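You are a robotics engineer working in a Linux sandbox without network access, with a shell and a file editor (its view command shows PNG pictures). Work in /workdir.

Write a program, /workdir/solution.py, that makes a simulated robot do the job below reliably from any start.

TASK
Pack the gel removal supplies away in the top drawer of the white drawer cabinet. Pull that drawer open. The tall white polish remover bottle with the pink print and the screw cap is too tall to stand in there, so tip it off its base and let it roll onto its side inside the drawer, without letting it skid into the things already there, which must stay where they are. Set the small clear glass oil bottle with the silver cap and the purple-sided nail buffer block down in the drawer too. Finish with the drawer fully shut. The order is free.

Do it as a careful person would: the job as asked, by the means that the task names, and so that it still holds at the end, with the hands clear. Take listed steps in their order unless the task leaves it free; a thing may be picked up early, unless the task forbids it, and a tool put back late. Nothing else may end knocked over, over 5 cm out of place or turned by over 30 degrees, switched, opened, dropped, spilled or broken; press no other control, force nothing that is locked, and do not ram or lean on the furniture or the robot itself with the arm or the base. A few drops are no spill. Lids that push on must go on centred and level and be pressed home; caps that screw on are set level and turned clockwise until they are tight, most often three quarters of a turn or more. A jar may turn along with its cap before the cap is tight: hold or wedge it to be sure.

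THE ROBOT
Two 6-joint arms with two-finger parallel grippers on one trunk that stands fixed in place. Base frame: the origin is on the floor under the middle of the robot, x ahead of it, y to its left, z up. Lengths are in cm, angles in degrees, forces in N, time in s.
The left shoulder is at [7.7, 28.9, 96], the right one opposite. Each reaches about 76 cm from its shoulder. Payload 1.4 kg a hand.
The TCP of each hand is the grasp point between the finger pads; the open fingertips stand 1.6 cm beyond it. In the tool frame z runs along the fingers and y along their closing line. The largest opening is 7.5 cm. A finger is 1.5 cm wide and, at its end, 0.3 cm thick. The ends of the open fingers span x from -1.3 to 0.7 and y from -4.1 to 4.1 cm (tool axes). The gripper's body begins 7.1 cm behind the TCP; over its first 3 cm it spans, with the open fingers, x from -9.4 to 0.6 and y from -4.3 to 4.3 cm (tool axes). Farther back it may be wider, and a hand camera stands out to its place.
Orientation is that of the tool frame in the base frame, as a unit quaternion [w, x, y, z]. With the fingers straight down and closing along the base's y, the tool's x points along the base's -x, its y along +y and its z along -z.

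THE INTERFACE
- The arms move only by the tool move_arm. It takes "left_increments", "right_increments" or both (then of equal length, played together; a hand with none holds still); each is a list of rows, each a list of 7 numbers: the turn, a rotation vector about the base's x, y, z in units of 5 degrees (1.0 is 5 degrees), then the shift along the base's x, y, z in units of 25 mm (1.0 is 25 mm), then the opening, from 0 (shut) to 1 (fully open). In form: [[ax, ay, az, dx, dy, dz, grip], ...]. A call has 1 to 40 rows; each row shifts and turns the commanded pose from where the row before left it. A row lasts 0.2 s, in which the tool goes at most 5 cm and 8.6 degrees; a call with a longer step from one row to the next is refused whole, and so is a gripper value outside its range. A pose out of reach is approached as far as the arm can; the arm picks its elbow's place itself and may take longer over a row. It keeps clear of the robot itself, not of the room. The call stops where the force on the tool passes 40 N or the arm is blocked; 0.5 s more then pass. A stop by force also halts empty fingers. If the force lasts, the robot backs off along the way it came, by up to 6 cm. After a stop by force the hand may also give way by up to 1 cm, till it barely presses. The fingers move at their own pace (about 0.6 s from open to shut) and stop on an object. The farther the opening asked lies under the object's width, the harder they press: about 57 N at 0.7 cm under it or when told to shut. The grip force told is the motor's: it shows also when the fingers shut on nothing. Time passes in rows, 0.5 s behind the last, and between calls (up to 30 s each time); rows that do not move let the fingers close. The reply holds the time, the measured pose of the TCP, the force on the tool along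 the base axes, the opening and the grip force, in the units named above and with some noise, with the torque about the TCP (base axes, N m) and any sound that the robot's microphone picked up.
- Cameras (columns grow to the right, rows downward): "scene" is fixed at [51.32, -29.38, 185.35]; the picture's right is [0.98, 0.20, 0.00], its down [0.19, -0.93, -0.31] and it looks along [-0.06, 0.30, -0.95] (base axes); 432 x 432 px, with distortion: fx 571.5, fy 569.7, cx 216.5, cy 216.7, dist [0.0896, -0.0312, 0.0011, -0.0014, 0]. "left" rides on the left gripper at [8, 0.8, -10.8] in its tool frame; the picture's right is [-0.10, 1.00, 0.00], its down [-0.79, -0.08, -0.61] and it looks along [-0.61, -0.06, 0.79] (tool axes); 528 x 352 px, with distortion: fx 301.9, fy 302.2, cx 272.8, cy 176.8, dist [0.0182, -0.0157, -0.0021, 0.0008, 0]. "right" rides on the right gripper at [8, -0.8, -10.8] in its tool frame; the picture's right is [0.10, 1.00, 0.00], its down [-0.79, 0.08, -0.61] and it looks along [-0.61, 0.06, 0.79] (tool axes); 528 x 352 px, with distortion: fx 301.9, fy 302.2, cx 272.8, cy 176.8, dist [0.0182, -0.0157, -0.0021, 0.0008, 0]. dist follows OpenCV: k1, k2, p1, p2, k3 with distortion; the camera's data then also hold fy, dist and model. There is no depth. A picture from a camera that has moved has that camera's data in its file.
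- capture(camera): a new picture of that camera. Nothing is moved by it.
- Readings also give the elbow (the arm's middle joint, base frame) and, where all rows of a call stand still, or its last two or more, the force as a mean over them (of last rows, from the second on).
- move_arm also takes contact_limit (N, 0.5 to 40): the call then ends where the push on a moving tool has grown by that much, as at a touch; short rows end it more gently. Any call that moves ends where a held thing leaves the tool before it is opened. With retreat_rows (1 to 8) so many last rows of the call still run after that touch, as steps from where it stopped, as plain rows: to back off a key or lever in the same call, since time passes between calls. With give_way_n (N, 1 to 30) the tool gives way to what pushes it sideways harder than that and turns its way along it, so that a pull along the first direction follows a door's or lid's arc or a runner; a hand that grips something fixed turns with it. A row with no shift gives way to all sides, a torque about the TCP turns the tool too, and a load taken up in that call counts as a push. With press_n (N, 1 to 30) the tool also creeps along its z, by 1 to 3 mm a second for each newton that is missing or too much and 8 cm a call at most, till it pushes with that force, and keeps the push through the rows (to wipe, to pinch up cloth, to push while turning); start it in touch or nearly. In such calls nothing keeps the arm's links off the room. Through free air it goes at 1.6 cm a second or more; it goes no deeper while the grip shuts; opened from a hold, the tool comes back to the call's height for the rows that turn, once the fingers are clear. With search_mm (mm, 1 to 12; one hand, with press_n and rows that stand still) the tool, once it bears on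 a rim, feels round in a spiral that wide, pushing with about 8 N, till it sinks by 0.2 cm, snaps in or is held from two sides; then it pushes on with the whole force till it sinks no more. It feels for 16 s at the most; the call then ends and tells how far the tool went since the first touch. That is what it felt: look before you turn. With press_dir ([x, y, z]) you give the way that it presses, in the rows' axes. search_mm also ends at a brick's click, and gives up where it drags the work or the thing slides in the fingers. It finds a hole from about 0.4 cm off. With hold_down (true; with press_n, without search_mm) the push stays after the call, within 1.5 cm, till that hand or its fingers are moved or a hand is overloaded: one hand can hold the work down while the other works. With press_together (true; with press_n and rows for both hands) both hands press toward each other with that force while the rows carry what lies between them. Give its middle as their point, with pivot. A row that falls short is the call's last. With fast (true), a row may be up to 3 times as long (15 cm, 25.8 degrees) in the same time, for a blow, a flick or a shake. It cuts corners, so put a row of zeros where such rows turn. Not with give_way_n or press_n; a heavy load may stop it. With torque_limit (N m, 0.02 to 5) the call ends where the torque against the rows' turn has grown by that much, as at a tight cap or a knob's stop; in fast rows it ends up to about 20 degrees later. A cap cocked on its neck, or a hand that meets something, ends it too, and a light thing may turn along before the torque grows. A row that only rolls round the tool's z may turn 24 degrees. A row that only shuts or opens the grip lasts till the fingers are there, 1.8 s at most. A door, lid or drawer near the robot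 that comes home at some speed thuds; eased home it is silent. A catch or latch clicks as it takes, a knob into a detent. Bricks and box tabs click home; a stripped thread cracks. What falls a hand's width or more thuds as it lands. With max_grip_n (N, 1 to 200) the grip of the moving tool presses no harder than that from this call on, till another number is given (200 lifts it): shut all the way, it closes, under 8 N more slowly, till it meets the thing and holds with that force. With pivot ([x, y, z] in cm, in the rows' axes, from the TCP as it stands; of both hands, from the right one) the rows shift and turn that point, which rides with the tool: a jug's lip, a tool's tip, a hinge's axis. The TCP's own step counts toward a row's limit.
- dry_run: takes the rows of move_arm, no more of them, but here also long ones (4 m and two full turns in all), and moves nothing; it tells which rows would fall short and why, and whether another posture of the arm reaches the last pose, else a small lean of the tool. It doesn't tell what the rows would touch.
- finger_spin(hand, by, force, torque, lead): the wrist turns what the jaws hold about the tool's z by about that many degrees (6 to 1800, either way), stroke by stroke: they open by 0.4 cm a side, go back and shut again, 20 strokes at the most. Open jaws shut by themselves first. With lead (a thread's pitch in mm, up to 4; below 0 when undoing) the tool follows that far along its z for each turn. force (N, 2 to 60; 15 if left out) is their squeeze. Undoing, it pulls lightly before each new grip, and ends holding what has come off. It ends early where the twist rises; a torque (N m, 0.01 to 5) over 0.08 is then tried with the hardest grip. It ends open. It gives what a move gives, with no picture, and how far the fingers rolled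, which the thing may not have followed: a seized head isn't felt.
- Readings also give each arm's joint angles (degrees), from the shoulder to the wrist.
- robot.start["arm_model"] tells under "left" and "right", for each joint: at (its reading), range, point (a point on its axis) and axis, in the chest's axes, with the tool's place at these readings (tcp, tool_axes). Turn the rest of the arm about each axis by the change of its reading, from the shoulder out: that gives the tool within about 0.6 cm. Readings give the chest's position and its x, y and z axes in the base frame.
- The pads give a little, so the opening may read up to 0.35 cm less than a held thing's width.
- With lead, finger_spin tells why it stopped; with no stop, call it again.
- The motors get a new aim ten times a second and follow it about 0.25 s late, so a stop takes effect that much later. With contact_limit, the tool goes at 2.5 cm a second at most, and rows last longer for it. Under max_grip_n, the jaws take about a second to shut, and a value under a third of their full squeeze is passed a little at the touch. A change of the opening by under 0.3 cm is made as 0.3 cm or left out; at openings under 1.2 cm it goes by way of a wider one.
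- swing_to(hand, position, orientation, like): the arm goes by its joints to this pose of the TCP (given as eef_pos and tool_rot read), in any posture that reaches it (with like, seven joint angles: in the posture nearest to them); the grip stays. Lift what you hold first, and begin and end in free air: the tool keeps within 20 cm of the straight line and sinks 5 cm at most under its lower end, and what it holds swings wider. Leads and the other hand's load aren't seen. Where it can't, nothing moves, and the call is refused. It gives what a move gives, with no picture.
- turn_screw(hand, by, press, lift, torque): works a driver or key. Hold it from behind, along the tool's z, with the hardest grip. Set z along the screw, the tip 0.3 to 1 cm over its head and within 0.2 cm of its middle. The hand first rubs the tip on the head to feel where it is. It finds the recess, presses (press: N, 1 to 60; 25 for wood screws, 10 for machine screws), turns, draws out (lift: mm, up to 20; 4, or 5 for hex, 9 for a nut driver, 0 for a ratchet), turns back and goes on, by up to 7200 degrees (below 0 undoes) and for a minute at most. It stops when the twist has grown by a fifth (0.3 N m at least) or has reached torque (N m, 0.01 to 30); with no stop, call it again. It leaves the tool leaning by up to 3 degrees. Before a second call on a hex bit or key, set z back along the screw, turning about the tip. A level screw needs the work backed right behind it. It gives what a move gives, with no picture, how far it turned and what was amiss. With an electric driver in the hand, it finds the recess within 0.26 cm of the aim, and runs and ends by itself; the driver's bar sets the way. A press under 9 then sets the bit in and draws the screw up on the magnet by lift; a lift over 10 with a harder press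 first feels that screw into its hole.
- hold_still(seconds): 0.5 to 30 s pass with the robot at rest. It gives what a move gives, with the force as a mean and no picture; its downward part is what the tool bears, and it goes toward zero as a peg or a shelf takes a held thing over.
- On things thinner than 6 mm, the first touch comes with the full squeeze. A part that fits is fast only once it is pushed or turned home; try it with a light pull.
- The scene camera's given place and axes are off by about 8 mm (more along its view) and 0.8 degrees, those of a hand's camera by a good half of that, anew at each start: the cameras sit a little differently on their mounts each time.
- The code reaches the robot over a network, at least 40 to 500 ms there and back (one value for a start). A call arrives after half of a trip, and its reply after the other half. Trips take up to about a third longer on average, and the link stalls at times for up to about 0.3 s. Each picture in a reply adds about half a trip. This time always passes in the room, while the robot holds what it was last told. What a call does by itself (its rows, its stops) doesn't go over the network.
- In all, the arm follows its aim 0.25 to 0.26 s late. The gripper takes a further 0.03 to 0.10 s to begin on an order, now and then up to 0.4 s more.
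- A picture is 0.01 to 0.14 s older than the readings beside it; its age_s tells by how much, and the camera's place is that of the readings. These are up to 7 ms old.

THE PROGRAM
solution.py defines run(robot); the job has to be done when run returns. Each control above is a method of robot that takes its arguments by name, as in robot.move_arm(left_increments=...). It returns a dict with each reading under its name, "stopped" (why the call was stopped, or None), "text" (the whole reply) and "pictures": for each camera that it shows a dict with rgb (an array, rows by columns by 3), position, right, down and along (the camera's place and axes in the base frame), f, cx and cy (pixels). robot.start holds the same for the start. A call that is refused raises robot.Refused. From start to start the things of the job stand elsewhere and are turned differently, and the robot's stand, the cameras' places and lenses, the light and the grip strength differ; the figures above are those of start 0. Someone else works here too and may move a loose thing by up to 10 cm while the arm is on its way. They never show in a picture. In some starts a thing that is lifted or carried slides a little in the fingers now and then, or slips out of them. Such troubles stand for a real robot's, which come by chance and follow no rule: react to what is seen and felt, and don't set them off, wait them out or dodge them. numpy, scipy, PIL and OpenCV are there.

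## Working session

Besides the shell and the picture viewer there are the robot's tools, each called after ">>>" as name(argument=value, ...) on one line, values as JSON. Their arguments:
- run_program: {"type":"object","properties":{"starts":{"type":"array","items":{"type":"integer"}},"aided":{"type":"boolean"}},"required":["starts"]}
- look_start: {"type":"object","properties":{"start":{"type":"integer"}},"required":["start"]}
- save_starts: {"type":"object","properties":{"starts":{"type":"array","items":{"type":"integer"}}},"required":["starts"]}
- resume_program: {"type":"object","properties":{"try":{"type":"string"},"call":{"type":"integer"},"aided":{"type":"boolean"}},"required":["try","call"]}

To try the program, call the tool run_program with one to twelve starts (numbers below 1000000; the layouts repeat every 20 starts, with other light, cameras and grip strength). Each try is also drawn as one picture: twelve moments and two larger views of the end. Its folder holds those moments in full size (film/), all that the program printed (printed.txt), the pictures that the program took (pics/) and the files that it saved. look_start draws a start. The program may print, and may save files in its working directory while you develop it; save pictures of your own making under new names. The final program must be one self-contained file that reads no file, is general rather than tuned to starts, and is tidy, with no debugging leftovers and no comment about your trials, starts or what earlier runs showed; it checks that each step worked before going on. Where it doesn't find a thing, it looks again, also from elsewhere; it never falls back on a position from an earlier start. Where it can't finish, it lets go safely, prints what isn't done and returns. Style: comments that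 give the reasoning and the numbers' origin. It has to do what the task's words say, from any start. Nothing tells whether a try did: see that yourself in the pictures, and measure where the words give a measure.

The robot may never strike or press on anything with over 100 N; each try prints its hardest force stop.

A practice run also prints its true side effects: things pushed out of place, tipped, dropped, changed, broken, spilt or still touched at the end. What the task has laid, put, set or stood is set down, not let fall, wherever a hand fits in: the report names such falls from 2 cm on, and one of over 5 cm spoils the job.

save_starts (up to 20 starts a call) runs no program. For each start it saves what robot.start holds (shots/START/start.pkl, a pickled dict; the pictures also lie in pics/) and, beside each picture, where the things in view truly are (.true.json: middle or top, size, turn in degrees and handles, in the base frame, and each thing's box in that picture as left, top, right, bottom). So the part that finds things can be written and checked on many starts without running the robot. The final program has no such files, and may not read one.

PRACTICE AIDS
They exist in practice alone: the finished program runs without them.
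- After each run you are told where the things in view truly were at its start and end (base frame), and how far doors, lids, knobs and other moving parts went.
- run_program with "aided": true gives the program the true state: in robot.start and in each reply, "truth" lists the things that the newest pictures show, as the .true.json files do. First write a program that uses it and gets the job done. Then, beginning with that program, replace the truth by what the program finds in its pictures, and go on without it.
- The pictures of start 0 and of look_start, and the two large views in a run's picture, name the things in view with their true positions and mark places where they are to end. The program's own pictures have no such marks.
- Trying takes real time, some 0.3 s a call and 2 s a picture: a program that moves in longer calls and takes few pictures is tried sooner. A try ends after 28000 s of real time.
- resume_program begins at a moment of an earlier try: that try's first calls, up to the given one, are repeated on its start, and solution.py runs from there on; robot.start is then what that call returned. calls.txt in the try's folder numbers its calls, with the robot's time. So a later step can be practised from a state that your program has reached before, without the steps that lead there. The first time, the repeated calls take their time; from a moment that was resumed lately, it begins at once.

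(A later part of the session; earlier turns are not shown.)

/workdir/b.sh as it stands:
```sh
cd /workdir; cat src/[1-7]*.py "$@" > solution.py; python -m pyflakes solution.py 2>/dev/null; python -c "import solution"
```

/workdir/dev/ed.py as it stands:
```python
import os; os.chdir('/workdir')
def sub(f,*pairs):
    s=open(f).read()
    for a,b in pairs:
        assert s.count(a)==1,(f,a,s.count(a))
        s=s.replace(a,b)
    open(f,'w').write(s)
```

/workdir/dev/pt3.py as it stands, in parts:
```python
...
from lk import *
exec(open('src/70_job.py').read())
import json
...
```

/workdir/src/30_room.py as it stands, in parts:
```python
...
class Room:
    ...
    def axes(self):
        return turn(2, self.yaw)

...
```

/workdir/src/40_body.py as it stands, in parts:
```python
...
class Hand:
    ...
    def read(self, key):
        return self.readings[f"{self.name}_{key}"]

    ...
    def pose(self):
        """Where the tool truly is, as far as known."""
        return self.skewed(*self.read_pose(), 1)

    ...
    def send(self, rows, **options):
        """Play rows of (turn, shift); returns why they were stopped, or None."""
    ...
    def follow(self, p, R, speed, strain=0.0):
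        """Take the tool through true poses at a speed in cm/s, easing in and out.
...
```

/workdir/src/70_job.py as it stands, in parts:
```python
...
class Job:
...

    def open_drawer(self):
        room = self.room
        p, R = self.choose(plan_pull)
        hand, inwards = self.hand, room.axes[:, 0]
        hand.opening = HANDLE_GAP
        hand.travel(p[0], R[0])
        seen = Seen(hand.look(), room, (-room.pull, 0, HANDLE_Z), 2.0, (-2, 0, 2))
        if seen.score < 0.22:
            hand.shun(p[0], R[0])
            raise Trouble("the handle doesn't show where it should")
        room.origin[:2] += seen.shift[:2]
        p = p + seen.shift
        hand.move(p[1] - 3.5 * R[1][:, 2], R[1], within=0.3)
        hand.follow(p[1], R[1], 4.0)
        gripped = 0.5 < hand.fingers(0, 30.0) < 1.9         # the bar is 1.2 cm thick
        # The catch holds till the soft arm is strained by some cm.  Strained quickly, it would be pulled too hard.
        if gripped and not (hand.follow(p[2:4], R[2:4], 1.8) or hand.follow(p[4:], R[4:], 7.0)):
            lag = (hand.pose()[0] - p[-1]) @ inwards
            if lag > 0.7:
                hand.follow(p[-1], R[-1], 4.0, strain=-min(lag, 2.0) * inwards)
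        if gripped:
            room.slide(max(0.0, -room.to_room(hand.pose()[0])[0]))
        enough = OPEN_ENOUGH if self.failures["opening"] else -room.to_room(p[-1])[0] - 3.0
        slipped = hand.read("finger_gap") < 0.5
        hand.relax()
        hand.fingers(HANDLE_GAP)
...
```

```bash
cd /workdir && python - <<'EOF'
import sys; sys.path.insert(0,'dev')
from ed import sub
sub('src/70_job.py',
('''        # The catch holds till the soft arm is strained by some cm.  Strained quickly, it would be pulled too hard.
        if gripped and not (hand.follow(p[2:4], R[2:4], 1.8) or hand.follow(p[4:], R[4:], 7.0)):
''','''        if gripped and self.ease_out() and not hand.follow(p[3:], R[3:], 7.0):
'''),
('''    def open_drawer(self):
''','''    def ease_out(self):
        """Draw the gripped drawer out by 3 cm, which takes it off its catch.  Returns whether it came.

        The catch gives way slowly, so a brisk pull would run into the robot's limit of 40 N.
        """
        hand, outwards = self.hand, -self.room.axes[:, 0]
        start = hand.pose()[0]
        for _ in range(40):
            step = 0.5 if np.linalg.norm(hand.read("contact_force")) < 25 else 0.15
            if hand.send(np.r_[0, 0, 0, step * outwards][None]):
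                break
            if (hand.pose()[0] - start) @ outwards > 3.0:
                return hand.read("finger_gap") > 0.5
        return False

    def open_drawer(self):
'''))
EOF
sh b.sh dev/trace.py; cut -c1-200 runs/030_start43/log.txt | sed 's/{.*//' | sed -n '/== opening/,/done opening/p'; grep -a -B8 -A14 "has been moved" runs/030_start43/log.txt | cut -c1-200 | sed 's/{.*//'
```

```text
28 == opening
36 look 3 right at [-4.66  0.32 67.06] z [ 0.58 -0.   -0.82]
36   seen 0.33 [0.81 0.42 0.62] [ 0.47 -1.13 -0.76] pull 0.0 true handle [ 0.76  0.03 60.7 ] 0.0
44 fingers right (0, 30.0) -> 1.23 at [-0.04  0.03 61.4 ] slack [-0.01  0.01  0.04]
60 fingers right (3.6,) -> 3.54 at [-31.58  -0.05  61.02] slack [-0.01  0.01  0.04]
69 look 4 right at [-22.88  -2.15  91.71] z [-0.09  0.15 -0.98]
69   seen 0.54 [-0.7  -0.78 -0.18] [-0.47  0.11  0.46] pull 31.0 true handle [-30.93  -0.95  60.7 ] 30.86
69   contents [(array([-13.88,  -6.37]), array([4.15, 3.15])), (array([-17.39,   4.14]), array([10.12,  4.22])), (array([-18.78,  -6.43]), array([3.16, 4.13]))]
69 == done opening cpu 5 pull 31.0 
252 fingers left (4.62,) -> 4.62 at [-21.52  27.63  77.45] slack [0.22 0.04 0.12]
254 == done nail buffer cpu 5 pull 31.0 
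254 plan nail buffer cost 1.3 ('right', array([ 0.25,  0.43, -0.87]), np.float64(2.7), 'lean', 0.0, 'z', 57)
254 planned in 0.5
254 == nail buffer
263 look 14 right at [-24.13  23.22  85.53] z [ 0.25  0.44 -0.87]
263   PUT nai left meant [-21.49  27.72  76.36] desk err [-0.25 -0.21 -0.24] tilt 0
263    nai 0.59 ok [-21.07  29.87  77.03] h 1.3 yaw 60 sight 1.00 err [0.21 1.94 0.43] tilt 0
266 PRINT nail buffer: it has been moved
268 == FAILED nail buffer cpu 1 pull 31.0 
268 plan nail buffer cost 2.7 ('right', array([ 0.28,  0.5 , -0.82]), np.float64(2.7), 'lean', 0.0, 'z', 57)
268 planned in 9.3
268 == nail buffer
280 look 15 right at [-23.97  24.7   85.21] z [ 0.28  0.5  -0.82]
280    nai 0.59 ok [-21.22  29.86  77.15] h 1.3 yaw 61 sight 1.00 err [0.06 1.93 0.55] tilt 0
283 look 16 right at [-22.67  27.22  81.64] z [ 0.29  0.5  -0.82]
283    nai 0.55 ok [-21.63  29.39  77.64] h 1.3 yaw 61 sight 1.00 err [-0.37  1.47  1.04] tilt 0
288 touched [-0.16 -0.17  0.15] F [-4.0, -7.6, 2.8]
293 fingers right (0, 8.0) -> 2.2 at [-22.06  28.48  78.96] slack [-0.04 -0.07 -0.2 ]
308 touched [ 0.3   0.09 -0.01] F [-6.5, -0.8, 8.2]
311 fingers right (4.6,) -> 4.62 at [-4.99 -6.93 58.67] slack [-0.04 -0.07 -0.2 ]
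318 look 17 right at [-21.54  -5.14  88.11] z [-0.19 -0.   -0.98]
318   PUT nai right meant [-5.2 -5.9 57.2] in err [ 0.02  0.69 -0.  ] tilt 0
```

>>> run_program(starts=[29,40,41,42,44,46,48,50,51,52,57,58], aided=true)

```text
start 29: the program ran to its end; ended at 405 s after 136 calls; force stops 0; side effects: none; picture: runs/032_start29/film.png
truly, at the start (base frame, cm): top drawer middle [83.5, -8.0, 58.9], slid to 0.0 (shut 0.0, open 41.5); polish remover bottle middle [38.9, 45.2, 82.6], turned -96.0 degrees; cuticle oil bottle middle [48.0, 47.5, 78.6], turned -90.0 degrees; nail buffer middle [44.0, 29.0, 76.6], turned 145.0 degrees; lid middle [38.9, 45.2, 88.7], turned -96.0 degrees; oil brush cap middle [48.0, 47.5, 80.2], turned -90.0 degrees
truly, at the end (base frame, cm): top drawer middle [83.5, -8.0, 58.9], slid to 0.0 (shut 0.0, open 41.5); cuticle oil bottle middle [85.8, -1.9, 59.1], turned -120.0 degrees; lint-free wipe middle [66.9, 36.1, 76.1], its own corners [[64.2, 39.9, 76.1], [63.6, 33.9, 76.2], [69.5, 32.4, 76.1], [70.1, 38.4, 76.2]], 100% lying open; lint-free wipe middle [68.5, 44.8, 76.1], its own corners [[64.7, 47.4, 76.1], [66.1, 41.5, 76.1], [72.2, 42.2, 76.1], [70.8, 48.0, 76.1]], 100% lying open
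truly, parts that move: top drawer slides from 0 (shut) to 415 (open) mm: 0 at the start, 0 to 352 on the way, 0 at the end; second drawer slides from 0 (shut) to 415 (open) mm: 0 at the start, 0 to 0 on the way, 0 at the end; sanding bit turns from 0 (shut) to 360 (open) degrees: 0 at the start, 0 to 0 on the way, 0 at the end; third drawer slides from 0 (shut) to 415 (open) mm: 0 at the start, 0 to 0 on the way, 0 at the end; fourth drawer slides from 0 (shut) to 415 (open) mm: 0 at the start, 0 to 0 on the way, 0 at the end
All three things are in the drawer, and it is shut.

start 40: the program ran to its end; ended at 385 s after 137 calls; force stops 2, the hardest at 40 N; side effects: none; picture: runs/032_start40/film.png
truly, at the start (base frame, cm): top drawer middle [83.5, -18.0, 58.9], slid to 0.0 (shut 0.0, open 41.5); polish remover bottle middle [56.3, 26.4, 82.6], turned 173.0 degrees; cuticle oil bottle middle [48.0, 26.7, 78.6], turned -90.0 degrees; nail buffer middle [43.4, 18.3, 76.6], turned -159.0 degrees; oil brush cap middle [48.0, 26.7, 80.2], turned -90.0 degrees; lid middle [56.3, 26.4, 88.7], turned 173.0 degrees; lint-free wipe middle [66.9, 26.1, 76.1], its own corners [[64.2, 29.9, 76.1], [63.6, 23.9, 76.2], [69.5, 22.4, 76.1], [70.1, 28.4, 76.2]], 100% lying open; desk towel middle [69.9, 14.1, 76.3], its own corners [[64.6, 19.6, 76.1], [64.4, 19.1, 76.3], [64.6, 19.0, 76.5], [65.0, 19.4, 76.6]], 28% lying open
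truly, at the end (base frame, cm): top drawer middle [83.5, -18.0, 58.9], slid to 0.0 (shut 0.0, open 41.5); cuticle oil bottle middle [92.2, -22.5, 59.1], turned 32.0 degrees; lint-free wipe middle [68.5, 34.8, 76.1], its own corners [[64.7, 37.4, 76.1], [66.2, 31.5, 76.1], [72.2, 32.1, 76.1], [70.8, 38.0, 76.1]], 100% lying open; lint-free wipe middle [66.9, 26.1, 76.1], its own corners [[64.2, 29.9, 76.1], [63.6, 23.9, 76.2], [69.5, 22.4, 76.1], [70.1, 28.4, 76.2]], 100% lying open; swatch stick middle [70.5, 50.3, 76.5], turned 86.0 degrees
truly, parts that move: top drawer slides from 0 (shut) to 415 (open) mm: 0 at the start, 0 to 342.2 on the way, 0 at the end; second drawer slides from 0 (shut) to 415 (open) mm: 0 at the start, 0 to 0 on the way, 0 at the end; third drawer slides from 0 (shut) to 415 (open) mm: 0 at the start, 0 to 0 on the way, 0 at the end; fourth drawer slides from 0 (shut) to 415 (open) mm: 0 at the start, 0 to 0 on the way, 0 at the end; sanding bit turns from 0 (shut) to 360 (open) degrees: 0 at the start, 0 to 0 on the way, 0 at the end; speed dial turns from 0 (shut) to 270 (open) degrees: 0 at the start, 0 to 0 on the way, 0 at the end
shutting: the drawer is still out
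shutting: the drawer is still out
shutting: the drawer is still out
Not done: the drawer isn't shut.

start 41: the program ran to its end; ended at 372 s after 139 calls; force stops 0; side effects: none; picture: runs/032_start41/film.png
truly, at the start (base frame, cm): top drawer middle [83.5, -18.0, 58.9], slid to 0.0 (shut 0.0, open 41.5); polish remover bottle middle [61.9, 33.4, 82.6], turned -100.0 degrees; cuticle oil bottle middle [48.0, 36.8, 78.6], turned -90.0 degrees; nail buffer middle [42.3, 31.9, 76.6], turned 78.0 degrees; oil brush cap middle [48.0, 36.8, 80.2], turned -90.0 degrees; lid middle [61.9, 33.4, 88.7], turned -100.0 degrees
truly, at the end (base frame, cm): top drawer middle [83.5, -18.0, 58.9], slid to 0.0 (shut 0.0, open 41.5); cuticle oil bottle middle [96.0, -22.5, 59.1], turned 90.0 degrees; lint-free wipe middle [68.5, 34.8, 76.1], its own corners [[64.7, 37.4, 76.1], [66.2, 31.5, 76.1], [72.2, 32.1, 76.1], [70.8, 38.0, 76.1]], 100% lying open; lint-free wipe middle [66.9, 26.1, 76.1], its own corners [[64.2, 29.9, 76.1], [63.6, 23.9, 76.2], [69.5, 22.4, 76.1], [70.1, 28.4, 76.2]], 100% lying open; swatch stick middle [70.5, 50.3, 76.5], turned 86.0 degrees
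truly, parts that move: top drawer slides from 0 (shut) to 415 (open) mm: 0 at the start, 0 to 363.4 on the way, 0 at the end; second drawer slides from 0 (shut) to 415 (open) mm: 0 at the start, 0 to 0 on the way, 0 at the end; third drawer slides from 0 (shut) to 415 (open) mm: 0 at the start, 0 to 0 on the way, 0 at the end; fourth drawer slides from 0 (shut) to 415 (open) mm: 0 at the start, 0 to 0 on the way, 0 at the end; sanding bit turns from 0 (shut) to 360 (open) degrees: 0 at the start, 0 to 0 on the way, 0 at the end
All three things are in the drawer, and it is shut.

start 42: the program ran to its end; ended at 292 s after 103 calls; force stops 0; side effects: none; picture: runs/032_start42/film.png
truly, at the start (base frame, cm): top drawer middle [83.5, -13.0, 58.9], slid to 0.0 (shut 0.0, open 41.5); polish remover bottle middle [50.9, 16.7, 82.6], turned -157.0 degrees; cuticle oil bottle middle [48.0, 24.5, 78.6], turned -90.0 degrees; nail buffer middle [38.7, 21.5, 76.6], turned 168.0 degrees; lid middle [50.9, 16.7, 88.7], turned -157.0 degrees; oil brush cap middle [48.0, 24.5, 80.2], turned -90.0 degrees
truly, at the end (base frame, cm): top drawer middle [83.5, -13.0, 58.9], slid to 0.01 (shut 0.0, open 41.5); cuticle oil bottle middle [86.3, -9.6, 59.1], turned -119.0 degrees; lint-free wipe middle [68.5, 39.8, 76.1], its own corners [[64.7, 42.4, 76.1], [66.2, 36.5, 76.1], [72.2, 37.1, 76.1], [70.8, 43.0, 76.1]], 100% lying open; lint-free wipe middle [66.9, 31.1, 76.1], its own corners [[64.3, 34.9, 76.1], [63.6, 28.9, 76.2], [69.5, 27.4, 76.1], [70.1, 33.4, 76.2]], 100% lying open; swatch stick middle [70.5, 55.3, 76.5], turned 86.0 degrees
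truly, parts that move: top drawer slides from 0 (shut) to 415 (open) mm: 0 at the start, 0 to 365.5 on the way, 0.1 at the end; second drawer slides from 0 (shut) to 415 (open) mm: 0 at the start, 0 to 0 on the way, 0 at the end; third drawer slides from 0 (shut) to 415 (open) mm: 0 at the start, 0 to 0 on the way, 0 at the end; fourth drawer slides from 0 (shut) to 415 (open) mm: 0 at the start, 0 to 0 on the way, 0 at the end; sanding bit turns from 0 (shut) to 360 (open) degrees: 0 at the start, 0 to 0 on the way, 0 at the end
All three things are in the drawer, and it is shut.

start 44: the program ran to its end; ended at 384 s after 143 calls; force stops 0; side effects: none; picture: runs/032_start44/film.png
truly, at the start (base frame, cm): top drawer middle [83.5, -13.0, 58.9], slid to 0.0 (shut 0.0, open 41.5); polish remover bottle middle [56.2, 29.3, 82.6], turned -92.0 degrees; cuticle oil bottle middle [48.0, 32.2, 78.6], turned -90.0 degrees; nail buffer middle [39.7, 21.6, 76.6], turned -158.0 degrees; oil brush cap middle [48.0, 32.2, 80.2], turned -90.0 degrees; lid middle [56.2, 29.3, 88.7], turned -92.0 degrees
truly, at the end (base frame, cm): top drawer middle [83.5, -13.0, 58.9], slid to 0.0 (shut 0.0, open 41.5); cuticle oil bottle middle [100.2, -18.3, 59.1], turned 90.0 degrees; lint-free wipe middle [68.5, 39.8, 76.1], its own corners [[64.7, 42.4, 76.1], [66.2, 36.5, 76.1], [72.2, 37.1, 76.1], [70.8, 43.0, 76.1]], 100% lying open; lint-free wipe middle [66.9, 31.1, 76.1], its own corners [[64.3, 34.9, 76.1], [63.6, 28.9, 76.2], [69.5, 27.4, 76.1], [70.1, 33.4, 76.2]], 100% lying open; swatch stick middle [70.5, 55.3, 76.5], turned 86.0 degrees
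truly, parts that move: top drawer slides from 0 (shut) to 415 (open) mm: 0 at the start, 0 to 367.8 on the way, 0 at the end; second drawer slides from 0 (shut) to 415 (open) mm: 0 at the start, 0 to 0 on the way, 0 at the end; third drawer slides from 0 (shut) to 415 (open) mm: 0 at the start, 0 to 0 on the way, 0 at the end; fourth drawer slides from 0 (shut) to 415 (open) mm: 0 at the start, 0 to 0 on the way, 0 at the end; sanding bit turns from 0 (shut) to 360 (open) degrees: 0 at the start, 0 to 0 on the way, 0 at the end
All three things are in the drawer, and it is shut.

start 46: the program ran to its end; ended at 411 s after 144 calls; force stops 3, the hardest at 40 N; side effects: none; picture: runs/032_start46/film.png
truly, at the start (base frame, cm): top drawer middle [83.5, -13.0, 58.9], slid to 0.0 (shut 0.0, open 41.5); polish remover bottle middle [56.2, 15.3, 82.6], turned -146.0 degrees; cuticle oil bottle middle [48.0, 24.3, 78.6], turned -90.0 degrees; nail buffer middle [46.6, 18.9, 76.6], turned -95.0 degrees; oil brush cap middle [48.0, 24.3, 80.2], turned -90.0 degrees; lid middle [56.2, 15.3, 88.7], turned -146.0 degrees
truly, at the end (base frame, cm): top drawer middle [83.5, -13.0, 58.9], slid to -0.0 (shut 0.0, open 41.5); polish remover bottle middle [96.3, -4.5, 58.9], turned -94.0 degrees; cuticle oil bottle middle [97.7, -14.9, 59.1], turned 94.0 degrees; lint-free wipe middle [68.5, 39.8, 76.1], its own corners [[64.7, 42.4, 76.1], [66.2, 36.5, 76.1], [72.2, 37.1, 76.1], [70.8, 43.0, 76.1]], 100% lying open; lint-free wipe middle [66.9, 31.1, 76.1], its own corners [[64.3, 34.9, 76.1], [63.6, 28.9, 76.2], [69.5, 27.4, 76.1], [70.1, 33.4, 76.2]], 100% lying open
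truly, parts that move: top drawer slides from 0 (shut) to 415 (open) mm: 0 at the start, 0 to 341.4 on the way, -0 at the end; second drawer slides from 0 (shut) to 415 (open) mm: 0 at the start, 0 to 0 on the way, 0 at the end; third drawer slides from 0 (shut) to 415 (open) mm: 0 at the start, 0 to 0 on the way, 0 at the end; fourth drawer slides from 0 (shut) to 415 (open) mm: 0 at the start, 0 to 0 on the way, 0 at the end; sanding bit turns from 0 (shut) to 360 (open) degrees: 0 at the start, 0 to 0 on the way, 0 at the end; gel cleanser bottle trigger turns from 0 (shut) to 20 (open) degrees: -0 at the start, -0 to -0 on the way, -0 at the end
nail buffer: it has been moved
shutting: the drawer is still out
shutting: the drawer is still out
shutting: the right arm was stopped: stopped in row 5 (right hand): the force on the tool passed its limit at 40 N (the 
Not done: the drawer isn't shut.

start 48: the program ran to its end; ended at 372 s after 135 calls; force stops 0; side effects: none; picture: runs/032_start48/film.png
truly, at the start (base frame, cm): top drawer middle [83.5, -13.0, 58.9], slid to 0.0 (shut 0.0, open 41.5); polish remover bottle middle [54.1, 17.7, 82.6], turned 171.0 degrees; cuticle oil bottle middle [48.0, 33.4, 78.6], turned -90.0 degrees; nail buffer middle [39.9, 32.6, 76.6], turned 151.0 degrees; lid middle [54.1, 17.7, 88.7], turned 171.0 degrees; oil brush cap middle [48.0, 33.4, 80.2], turned -90.0 degrees
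truly, at the end (base frame, cm): top drawer middle [83.5, -13.0, 58.9], slid to 0.01 (shut 0.0, open 41.5); nail buffer middle [89.1, -15.1, 57.2], turned 165.0 degrees; lint-free wipe middle [68.5, 39.8, 76.1], its own corners [[64.7, 42.4, 76.1], [66.2, 36.5, 76.1], [72.2, 37.1, 76.1], [70.8, 43.0, 76.1]], 100% lying open; lint-free wipe middle [66.9, 31.1, 76.1], its own corners [[64.3, 34.9, 76.1], [63.6, 28.9, 76.2], [69.5, 27.4, 76.1], [70.1, 33.4, 76.2]], 100% lying open
truly, parts that move: top drawer slides from 0 (shut) to 415 (open) mm: 0 at the start, 0 to 350.9 on the way, 0.1 at the end; second drawer slides from 0 (shut) to 415 (open) mm: 0 at the start, 0 to 0 on the way, 0 at the end; third drawer slides from 0 (shut) to 415 (open) mm: 0 at the start, 0 to 0 on the way, 0 at the end; fourth drawer slides from 0 (shut) to 415 (open) mm: 0 at the start, 0 to 0 on the way, 0 at the end; sanding bit turns from 0 (shut) to 360 (open) degrees: 0 at the start, 0 to 0 on the way, 0 at the end
All three things are in the drawer, and it is shut.

start 50: the program ran to its end; ended at 314 s after 116 calls; force stops 0; side effects: none; picture: runs/032_start50/film.png
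truly, at the start (base frame, cm): top drawer middle [83.5, -18.0, 58.9], slid to 0.0 (shut 0.0, open 41.5); polish remover bottle middle [47.0, 9.9, 82.6], turned -20.0 degrees; cuticle oil bottle middle [48.0, 36.0, 78.6], turned -90.0 degrees; nail buffer middle [42.3, 18.7, 76.6], turned -162.0 degrees; lid middle [47.0, 9.9, 88.7], turned -20.0 degrees; oil brush cap middle [48.0, 36.0, 80.2], turned -90.0 degrees
truly, at the end (base frame, cm): top drawer middle [83.5, -18.0, 58.9], slid to 0.0 (shut 0.0, open 41.5); cuticle oil bottle middle [89.8, -17.6, 59.1], turned 45.0 degrees; lint-free wipe middle [68.5, 34.8, 76.1], its own corners [[64.7, 37.4, 76.1], [66.2, 31.5, 76.1], [72.2, 32.1, 76.1], [70.8, 38.0, 76.1]], 100% lying open; lint-free wipe middle [66.9, 26.1, 76.1], its own corners [[64.2, 29.9, 76.1], [63.6, 23.9, 76.2], [69.5, 22.4, 76.1], [70.1, 28.4, 76.2]], 100% lying open
truly, parts that move: top drawer slides from 0 (shut) to 415 (open) mm: 0 at the start, 0 to 358.1 on the way, 0 at the end; second drawer slides from 0 (shut) to 415 (open) mm: 0 at the start, 0 to 0 on the way, 0 at the end; third drawer slides from 0 (shut) to 415 (open) mm: 0 at the start, 0 to 0 on the way, 0 at the end; fourth drawer slides from 0 (shut) to 415 (open) mm: 0 at the start, 0 to 0 on the way, 0 at the end; sanding bit turns from 0 (shut) to 360 (open) degrees: 0 at the start, 0 to 0 on the way, 0 at the end
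All three things are in the drawer, and it is shut.

start 51: the program ran to its end; ended at 471 s after 167 calls; force stops 0; side effects: none; picture: runs/032_start51/film.png
truly, at the start (base frame, cm): top drawer middle [88.5, -28.0, 58.9], slid to 0.0 (shut 0.0, open 41.5); polish remover bottle middle [56.7, 19.3, 82.6], turned -99.0 degrees; cuticle oil bottle middle [53.0, 31.3, 78.6], turned -90.0 degrees; nail buffer middle [45.0, 17.7, 76.6], turned 174.0 degrees; lid middle [56.7, 19.3, 88.7], turned -99.0 degrees; oil brush cap middle [53.0, 31.3, 80.2], turned -90.0 degrees
truly, at the end (base frame, cm): top drawer middle [53.4, -28.0, 58.9], slid to 35.06 (shut 0.0, open 41.5); polish remover bottle middle [65.1, -25.9, 58.9], turned -95.0 degrees; top drawer inside top [62.0, -28.0, 56.6], turned -90.0 degrees; cuticle oil bottle middle [54.3, -21.4, 59.1], turned -133.0 degrees; nail buffer middle [58.6, -35.9, 57.2], turned -15.0 degrees; nail buffer middle [46.0, -34.5, 57.2], turned -96.0 degrees
truly, parts that move: top drawer slides from 0 (shut) to 415 (open) mm: 0 at the start, 0 to 350.7 on the way, 350.6 at the end; second drawer slides from 0 (shut) to 415 (open) mm: 0 at the start, 0 to 0 on the way, 0 at the end; sanding bit turns from 0 (shut) to 360 (open) degrees: 0 at the start, 0 to 0 on the way, 0 at the end; third drawer slides from 0 (shut) to 415 (open) mm: 0 at the start, 0 to 0 on the way, 0 at the end; fourth drawer slides from 0 (shut) to 415 (open) mm: 0 at the start, 0 to 0 on the way, 0 at the end
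nail buffer: it has been moved
nail buffer: it isn't where it was
shutting: neither arm reaches
shutting: neither arm reaches
shutting: neither arm reaches
Not done: the drawer isn't shut.

start 52: the program ran to its end; ended at 399 s after 142 calls; force stops 0; side effects: none; picture: runs/032_start52/film.png
truly, at the start (base frame, cm): top drawer middle [83.5, -18.0, 58.9], slid to 0.0 (shut 0.0, open 41.5); polish remover bottle middle [45.4, 22.2, 82.6], turned -27.0 degrees; cuticle oil bottle middle [53.0, 23.0, 78.6], turned -90.0 degrees; nail buffer middle [50.1, 13.1, 76.6], turned -107.0 degrees; lid middle [45.4, 22.2, 88.7], turned -27.0 degrees; oil brush cap middle [53.0, 23.0, 80.2], turned -90.0 degrees
truly, at the end (base frame, cm): top drawer middle [83.5, -18.0, 58.9], slid to 0.01 (shut 0.0, open 41.5); cuticle oil bottle middle [98.3, -21.0, 59.1], turned 92.0 degrees; lint-free wipe middle [68.5, 34.8, 76.1], its own corners [[64.7, 37.4, 76.1], [66.2, 31.5, 76.1], [72.2, 32.1, 76.1], [70.8, 38.0, 76.1]], 100% lying open; lint-free wipe middle [66.9, 26.1, 76.1], its own corners [[64.2, 29.9, 76.1], [63.6, 23.9, 76.2], [69.5, 22.4, 76.1], [70.1, 28.4, 76.2]], 100% lying open
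truly, parts that move: top drawer slides from 0 (shut) to 415 (open) mm: 0 at the start, 0 to 354.5 on the way, 0.1 at the end; second drawer slides from 0 (shut) to 415 (open) mm: 0 at the start, 0 to 0 on the way, 0 at the end; third drawer slides from 0 (shut) to 415 (open) mm: 0 at the start, 0 to 0 on the way, 0 at the end; fourth drawer slides from 0 (shut) to 415 (open) mm: 0 at the start, 0 to 0 on the way, 0 at the end; sanding bit turns from 0 (shut) to 360 (open) degrees: 0 at the start, 0 to 0 on the way, 0 at the end
All three things are in the drawer, and it is shut.

start 57: the program ran to its end; ended at 399 s after 138 calls; force stops 0; side effects: none; picture: runs/032_start57/film.png
truly, at the start (base frame, cm): top drawer middle [83.5, -18.0, 58.9], slid to 0.0 (shut 0.0, open 41.5); polish remover bottle middle [46.6, 27.9, 82.6], turned -12.0 degrees; cuticle oil bottle middle [48.0, 33.9, 78.6], turned -90.0 degrees; nail buffer middle [54.3, 20.5, 76.6], turned -165.0 degrees; lid middle [46.6, 27.9, 88.7], turned -12.0 degrees; oil brush cap middle [48.0, 33.9, 80.2], turned -90.0 degrees
truly, at the end (base frame, cm): top drawer middle [83.5, -18.0, 58.9], slid to -0.0 (shut 0.0, open 41.5); cuticle oil bottle middle [95.9, -23.7, 59.1], turned 91.0 degrees; lint-free wipe middle [68.5, 34.8, 76.1], its own corners [[64.7, 37.4, 76.1], [66.2, 31.5, 76.1], [72.2, 32.1, 76.1], [70.8, 38.0, 76.1]], 100% lying open; lint-free wipe middle [66.9, 26.1, 76.1], its own corners [[64.2, 29.9, 76.1], [63.6, 23.9, 76.2], [69.5, 22.4, 76.1], [70.1, 28.4, 76.2]], 100% lying open
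truly, parts that move: top drawer slides from 0 (shut) to 415 (open) mm: 0 at the start, 0 to 360.8 on the way, -0 at the end; second drawer slides from 0 (shut) to 415 (open) mm: 0 at the start, 0 to 0 on the way, 0 at the end; third drawer slides from 0 (shut) to 415 (open) mm: 0 at the start, 0 to 0 on the way, 0 at the end; fourth drawer slides from 0 (shut) to 415 (open) mm: 0 at the start, 0 to 0 on the way, 0 at the end; sanding bit turns from 0 (shut) to 360 (open) degrees: 0 at the start, 0 to 0 on the way, 0 at the end
All three things are in the drawer, and it is shut.

start 58: the program ran to its end; ended at 423 s after 154 calls; force stops 1, the hardest at 40 N; side effects: none; picture: runs/032_start58/film.png
truly, at the start (base frame, cm): top drawer middle [83.5, -18.0, 58.9], slid to 0.0 (shut 0.0, open 41.5); polish remover bottle middle [59.5, 38.7, 82.6], turned 180.0 degrees; cuticle oil bottle middle [48.0, 41.3, 78.6], turned -90.0 degrees; nail buffer middle [50.7, 29.2, 76.6], turned 106.0 degrees; oil brush cap middle [48.0, 41.3, 80.2], turned -90.0 degrees; lid middle [59.5, 38.7, 88.7], turned 180.0 degrees; lint-free wipe middle [66.9, 26.1, 76.1], its own corners [[64.2, 29.9, 76.1], [63.6, 23.9, 76.2], [69.5, 22.4, 76.1], [70.1, 28.4, 76.2]], 100% lying open; desk towel middle [69.9, 14.1, 76.3], its own corners [[64.6, 19.6, 76.1], [64.4, 19.1, 76.3], [64.6, 19.0, 76.5], [65.0, 19.5, 76.6]], 28% lying open
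truly, at the end (base frame, cm): top drawer middle [83.5, -18.0, 58.9], slid to 0.0 (shut 0.0, open 41.5); cuticle oil bottle middle [94.1, -25.0, 59.1], turned 76.0 degrees; lint-free wipe middle [68.5, 34.8, 76.1], its own corners [[64.7, 37.4, 76.1], [66.1, 31.5, 76.1], [72.2, 32.2, 76.1], [70.8, 38.0, 76.1]], 100% lying open; lint-free wipe middle [66.9, 26.1, 76.1], its own corners [[64.2, 29.9, 76.1], [63.6, 23.9, 76.2], [69.5, 22.4, 76.1], [70.1, 28.4, 76.2]], 100% lying open; swatch stick middle [70.5, 50.3, 76.5], turned 86.0 degrees
truly, parts that move: top drawer slides from 0 (shut) to 415 (open) mm: 0 at the start, 0 to 353.2 on the way, 0 at the end; second drawer slides from 0 (shut) to 415 (open) mm: 0 at the start, 0 to 0 on the way, 0 at the end; third drawer slides from 0 (shut) to 415 (open) mm: 0 at the start, 0 to 0 on the way, 0 at the end; fourth drawer slides from 0 (shut) to 415 (open) mm: 0 at the start, 0 to 0 on the way, 0 at the end; sanding bit turns from 0 (shut) to 360 (open) degrees: 0 at the start, 0 to 0 on the way, 0 at the end
shutting: the drawer is still out
shutting: the drawer is still out
shutting: the right arm was stopped: stopped in row 7 (right hand): the force on the tool passed its limit at 40 N (the 
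Not done: the drawer isn't shut.
```

```bash
cd /workdir; for s in 40 46 58; do echo "#### $s"; grep -a "seen\|(0, 30" runs/032_start$s/log.txt | head -5 | cut -c1-200;  cut -c1-200 runs/032_start$s/log.txt | sed 's/{.*//' | sed -n '/== shutting/,$p'; done; echo; grep -a "seen\|room\|(0, 30" runs/032_start51/log.txt | cut -c1-200
```

```text
#### 40
8   seen 0.47 [ 1.28 -0.25  1.26] [-2.62 -0.7   2.91] pull 0.0 true handle [ 0.88 -0.18 60.7 ] 0.0
20   seen 0.41 [ 3.81 -0.07 -1.63] [ 0.76  3.94 -1.58] pull 0.0 true handle [ 0.08  0.69 60.7 ] 0.0
40   seen 0.28 [-2.4   1.25 -0.92] [ 1.08 -1.39 -1.98] pull -0.0 true handle [-4.91  0.19 60.7 ] 0.0
48 fingers right (0, 30.0) -> 1.06 at [-1.02  0.01 59.32] slack [-0.08 -0.08 -0.08]
77   seen 0.49 [ 1.08 -1.48 -0.03] [-0.9  -3.13  0.24] pull 35.9 true handle [-36.6   -1.38  60.7 ] 34.11
289 == shutting
297 fingers right (0, 10.0) -> 0.0 at [-25.48   2.32  89.57] slack [0.07 0.09 0.  ]
314   SEND right None ['heard: click'] at [ 0.41 -6.4  63.31]
320 look 17 right at [-18.1   -0.7   69.21] z [ 0.49 -0.13 -0.86]
320   seen 0.29 [ 0.94 -1.28  0.85] [ 0.11 -1.58  0.44] pull 0.9 true handle [-2.5  -1.03 60.7 ] 0.0
325 look 18 right at [-21.6  -12.    75.74] z [ 0.36  0.34 -0.87]
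325   seen 0.37 [ 1.61 -2.86  0.23] [-1.45 -0.38  0.5 ] pull 1.0 true handle [-2.5  -1.03 60.7 ] 0.0
325 PRINT shutting: the drawer is still out
329 == FAILED shutting cpu 4 pull 1.0 
329 == shutting
335 fingers right (0, 10.0) -> 0.0 at [-21.36 -12.06  81.99] slack [0.24 0.03 0.18]
342   SEND right stopped in row 6 (right hand): the force on the tool passed its limit at 40 N (the readings are from after the stop); the commanded pose is now the measured one ['stops so far: 1, the
348 look 19 right at [-17.8   -0.79  69.4 ] z [ 0.47 -0.1  -0.88]
348   seen 0.31 [ 1.09 -1.39  0.8 ] [ 0.12 -1.21  0.47] pull 1.1 true handle [-2.5  -1.03 60.7 ] 0.0
348 PRINT shutting: the drawer is still out
352 == FAILED shutting cpu 2 pull 1.1 
352 == shutting
358 fingers right (0, 10.0) -> 0.0 at [-17.72  -0.87  75.49] slack [-0.26  0.12 -0.08]
367   SEND right stopped in row 7 (right hand): the force on the tool passed its limit at 40 N (the readings are from after the stop); the commanded pose is now the measured one ['stops so far: 2, the
374 look 20 right at [-18.11  -0.77  69.07] z [ 0.47 -0.11 -0.88]
374   seen 0.29 [-0.14 -0.91  1.45] [ 0.66 -1.42  0.8 ] pull 1.2 true handle [-2.5  -1.03 60.7 ] 0.0
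379 look 21 right at [-21.39 -12.18  75.77] z [ 0.36  0.35 -0.87]
379   seen 0.37 [ 1.39 -2.84  0.22] [-1.48 -0.77  0.38] pull 0.9 true handle [-2.5  -1.03 60.7 ] 0.0
379 PRINT shutting: the drawer is still out
383 == FAILED shutting cpu 4 pull 0.9 
383 == parking
385 == done parking cpu 0 pull 0.9 
385 == parking
385 == done parking cpu 0 pull 0.9 
385 PRINT Not done: the drawer isn't shut.
#### 46
7   seen 0.54 [-0.17  0.92 -0.29] [-0.14  0.79  2.77] pull -0.0 true handle [ 0.23  0.7  60.7 ] 0.0
19   seen 0.41 [ 3.47  0.86 -1.78] [ 2.3   3.72 -0.19] pull -0.0 true handle [ 0.09  0.85 60.7 ] 0.0
39   seen 0.30 [-1.8   0.44 -1.85] [-0.35  0.07 -0.47] pull 0.0 true handle [-4.53  0.61 60.7 ] 0.0
47 fingers right (0, 30.0) -> 1.29 at [-0.61  0.61 59.41] slack [-0.09  0.03 -0.17]
82   seen 0.46 [ 1.28  1.2  -0.43] [-0.35 -1.61 -0.31] pull 36.4 true handle [-36.82   0.07  60.7 ] 34.13
330 == shutting
339 fingers right (0, 10.0) -> 0.0 at [-22.56   4.82  89.85] slack [0.14 0.05 0.42]
357   SEND right stopped in row 40 (right hand): the force on the tool passed its limit at 40 N (the readings are from after the stop); the commanded pose is now the measured one ['heard: click', 'sto
363 look 19 right at [-18.27  -0.7   68.93] z [ 0.48 -0.12 -0.87]
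363   seen 0.34 [-0.47 -0.12  1.12] [ 0.73 -1.63  0.62] pull 0.9 true handle [-2.73  0.18 60.7 ] 0.0
363 PRINT shutting: the drawer is still out
368 == FAILED shutting cpu 3 pull 0.9 
368 == shutting
374 fingers right (0, 10.0) -> 0.0 at [-18.15  -0.67  75.25] slack [0.25 0.14 0.4 ]
382   SEND right stopped in row 5 (right hand): the force on the tool passed its limit at 40 N (the readings are from after the stop); the commanded pose is now the measured one ['stops so far: 2, the
388 look 20 right at [-18.26  -0.85  69.04] z [ 0.47 -0.12 -0.87]
388   seen 0.35 [-0.55 -0.04  1.17] [ 0.67 -1.48  0.79] pull 1.0 true handle [-2.73  0.18 60.7 ] -0.0
388 PRINT shutting: the drawer is still out
392 == FAILED shutting cpu 2 pull 1.0 
392 == shutting
398 fingers right (0, 10.0) -> 0.0 at [-18.02  -0.68  75.27] slack [0.2  0.3  0.18]
404   SEND right stopped in row 5 (right hand): the force on the tool passed its limit at 40 N (the readings are from after the stop); the commanded pose is now the measured one ['stops so far: 3, the
404 PRINT shutting: the right arm was stopped: stopped in row 5 (right hand): the force on the tool passed its limit at 40 N (the readings are from after the stop); the commanded pose is now the measu
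406 == FAILED shutting cpu 0 pull 1.0 
406 == parking
410 == done parking cpu 0 pull 1.0 
410 == parking
410 == done parking cpu 0 pull 1.0 
410 PRINT Not done: the drawer isn't shut.
#### 58
9   seen 0.46 [-0.49 -0.73 -0.04] [ 0.41 -0.16  0.39] pull -0.0 true handle [-0.34 -0.45 60.7 ] 0.0
22   seen 0.41 [ 3.22 -1.34 -2.74] [ 2.92  2.85 -2.7 ] pull 0.0 true handle [ 0.23  0.55 60.7 ] 0.0
49   seen 0.35 [-2.27  0.73 -0.69] [0.67 1.99 0.62] pull -0.0 true handle [-4.09  1.96 60.7 ] 0.0
56 fingers right (0, 30.0) -> 1.19 at [-0.41 -0.01 59.71] slack [ 0.06  0.   -0.1 ]
85   seen 0.58 [-0.81  0.11  0.34] [-1.17 -2.19 -0.85] pull 35.3 true handle [-37.02   1.15  60.7 ] 35.19
335 == shutting
343 fingers right (0, 10.0) -> 0.0 at [-23.48   2.    89.48] slack [0.22 0.11 0.13]
370 look 20 right at [-15.08  -1.63  71.68] z [ 0.32  0.01 -0.95]
370   seen 0.39 [ 0.82 -0.39 -0.27] [-0.1  -0.58 -0.33] pull 0.7 true handle [-1.92  1.23 60.7 ] 0.07
370 PRINT shutting: the drawer is still out
374 == FAILED shutting cpu 3 pull 0.7 
374 == shutting
380 fingers right (0, 10.0) -> 0.02 at [-14.89  -1.43  77.88] slack [0.12 0.16 0.01]
392   SEND right out of reach ['right hand out of reach, approached as far as the arm can: row 8 (row 8: the arm is stretched; short by 0.4 cm and 0.0 degrees)'] at [ 1.24  0.18 61.14]
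398 look 21 right at [-13.2   -1.65  72.73] z [ 0.31 -0.17 -0.94]
398   seen 0.42 [ 0.84 -0.69 -0.38] [ 0.26 -0.53  0.54] pull 0.9 true handle [-1.82  1.23 60.7 ] 0.0
398 PRINT shutting: the drawer is still out
403 == FAILED shutting cpu 3 pull 0.9 
403 == shutting
409 fingers right (0, 10.0) -> 0.0 at [-11.99  -1.75  78.9 ] slack [-2.    0.19 -1.3 ]
416   SEND right stopped in row 7 (right hand): the force on the tool passed its limit at 40 N (the readings are from after the stop); the commanded pose is now the measured one ['stops so far: 1, the
416 PRINT shutting: the right arm was stopped: stopped in row 7 (right hand): the force on the tool passed its limit at 40 N (the readings are from after the stop); the commanded pose is now the measu
418 == FAILED shutting cpu 0 pull 0.9 
418 == parking
423 == done parking cpu 0 pull 0.9 
423 == parking
423 == done parking cpu 0 pull 0.9 
423 PRINT Not done: the drawer isn't shut.

0   room 0.56 (array([ 67.43, -27.48,   0.  ]), -0.38113956288028694)
9   seen 0.56 [2.18 0.29 1.17] [-1.24  0.17  0.72] pull -0.0 true handle [ 1.58 -0.51 60.7 ] 0.0
22   seen 0.46 [ 2.13 -2.4  -2.45] [-2.53  4.92  0.43] pull -0.0 true handle [-0.59 -0.69 60.7 ] 0.0
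66   seen 0.34 [-2.78  0.71 -0.64] [-1.24 -2.42  1.5 ] pull 0.0 true handle [-4.32  1.05 60.7 ] 0.0
74 fingers right (0, 30.0) -> 1.11 at [-0.12 -0.   59.76] slack [-0.03 -0.08 -0.12]
102   seen 0.55 [ 2.39 -0.6  -0.07] [-0.55 -2.66 -0.27] pull 37.2 true handle [-36.63   0.13  60.7 ] 35.07
106   seen 0.49 [ 1.93 -0.47 -0.24] [ 0.58 -3.34 -0.5 ] pull 37.2 true handle [-36.63   0.13  60.7 ] 35.07
220   seen 0.65 [ 1.79  0.46 -1.09] [ 0.49 -0.89 -1.09] pull 37.2 true handle [-36.63   0.13  60.7 ] 35.06
370   seen 0.54 [ 1.25  0.58 -0.81] [-0.47 -1.53 -0.77] pull 37.2 true handle [-36.63   0.13  60.7 ] 35.06
457   seen 0.53 [ 1.52  0.37 -1.7 ] [ 0.19 -2.45 -1.14] pull 37.2 true handle [-36.63   0.13  60.7 ] 35.06
```

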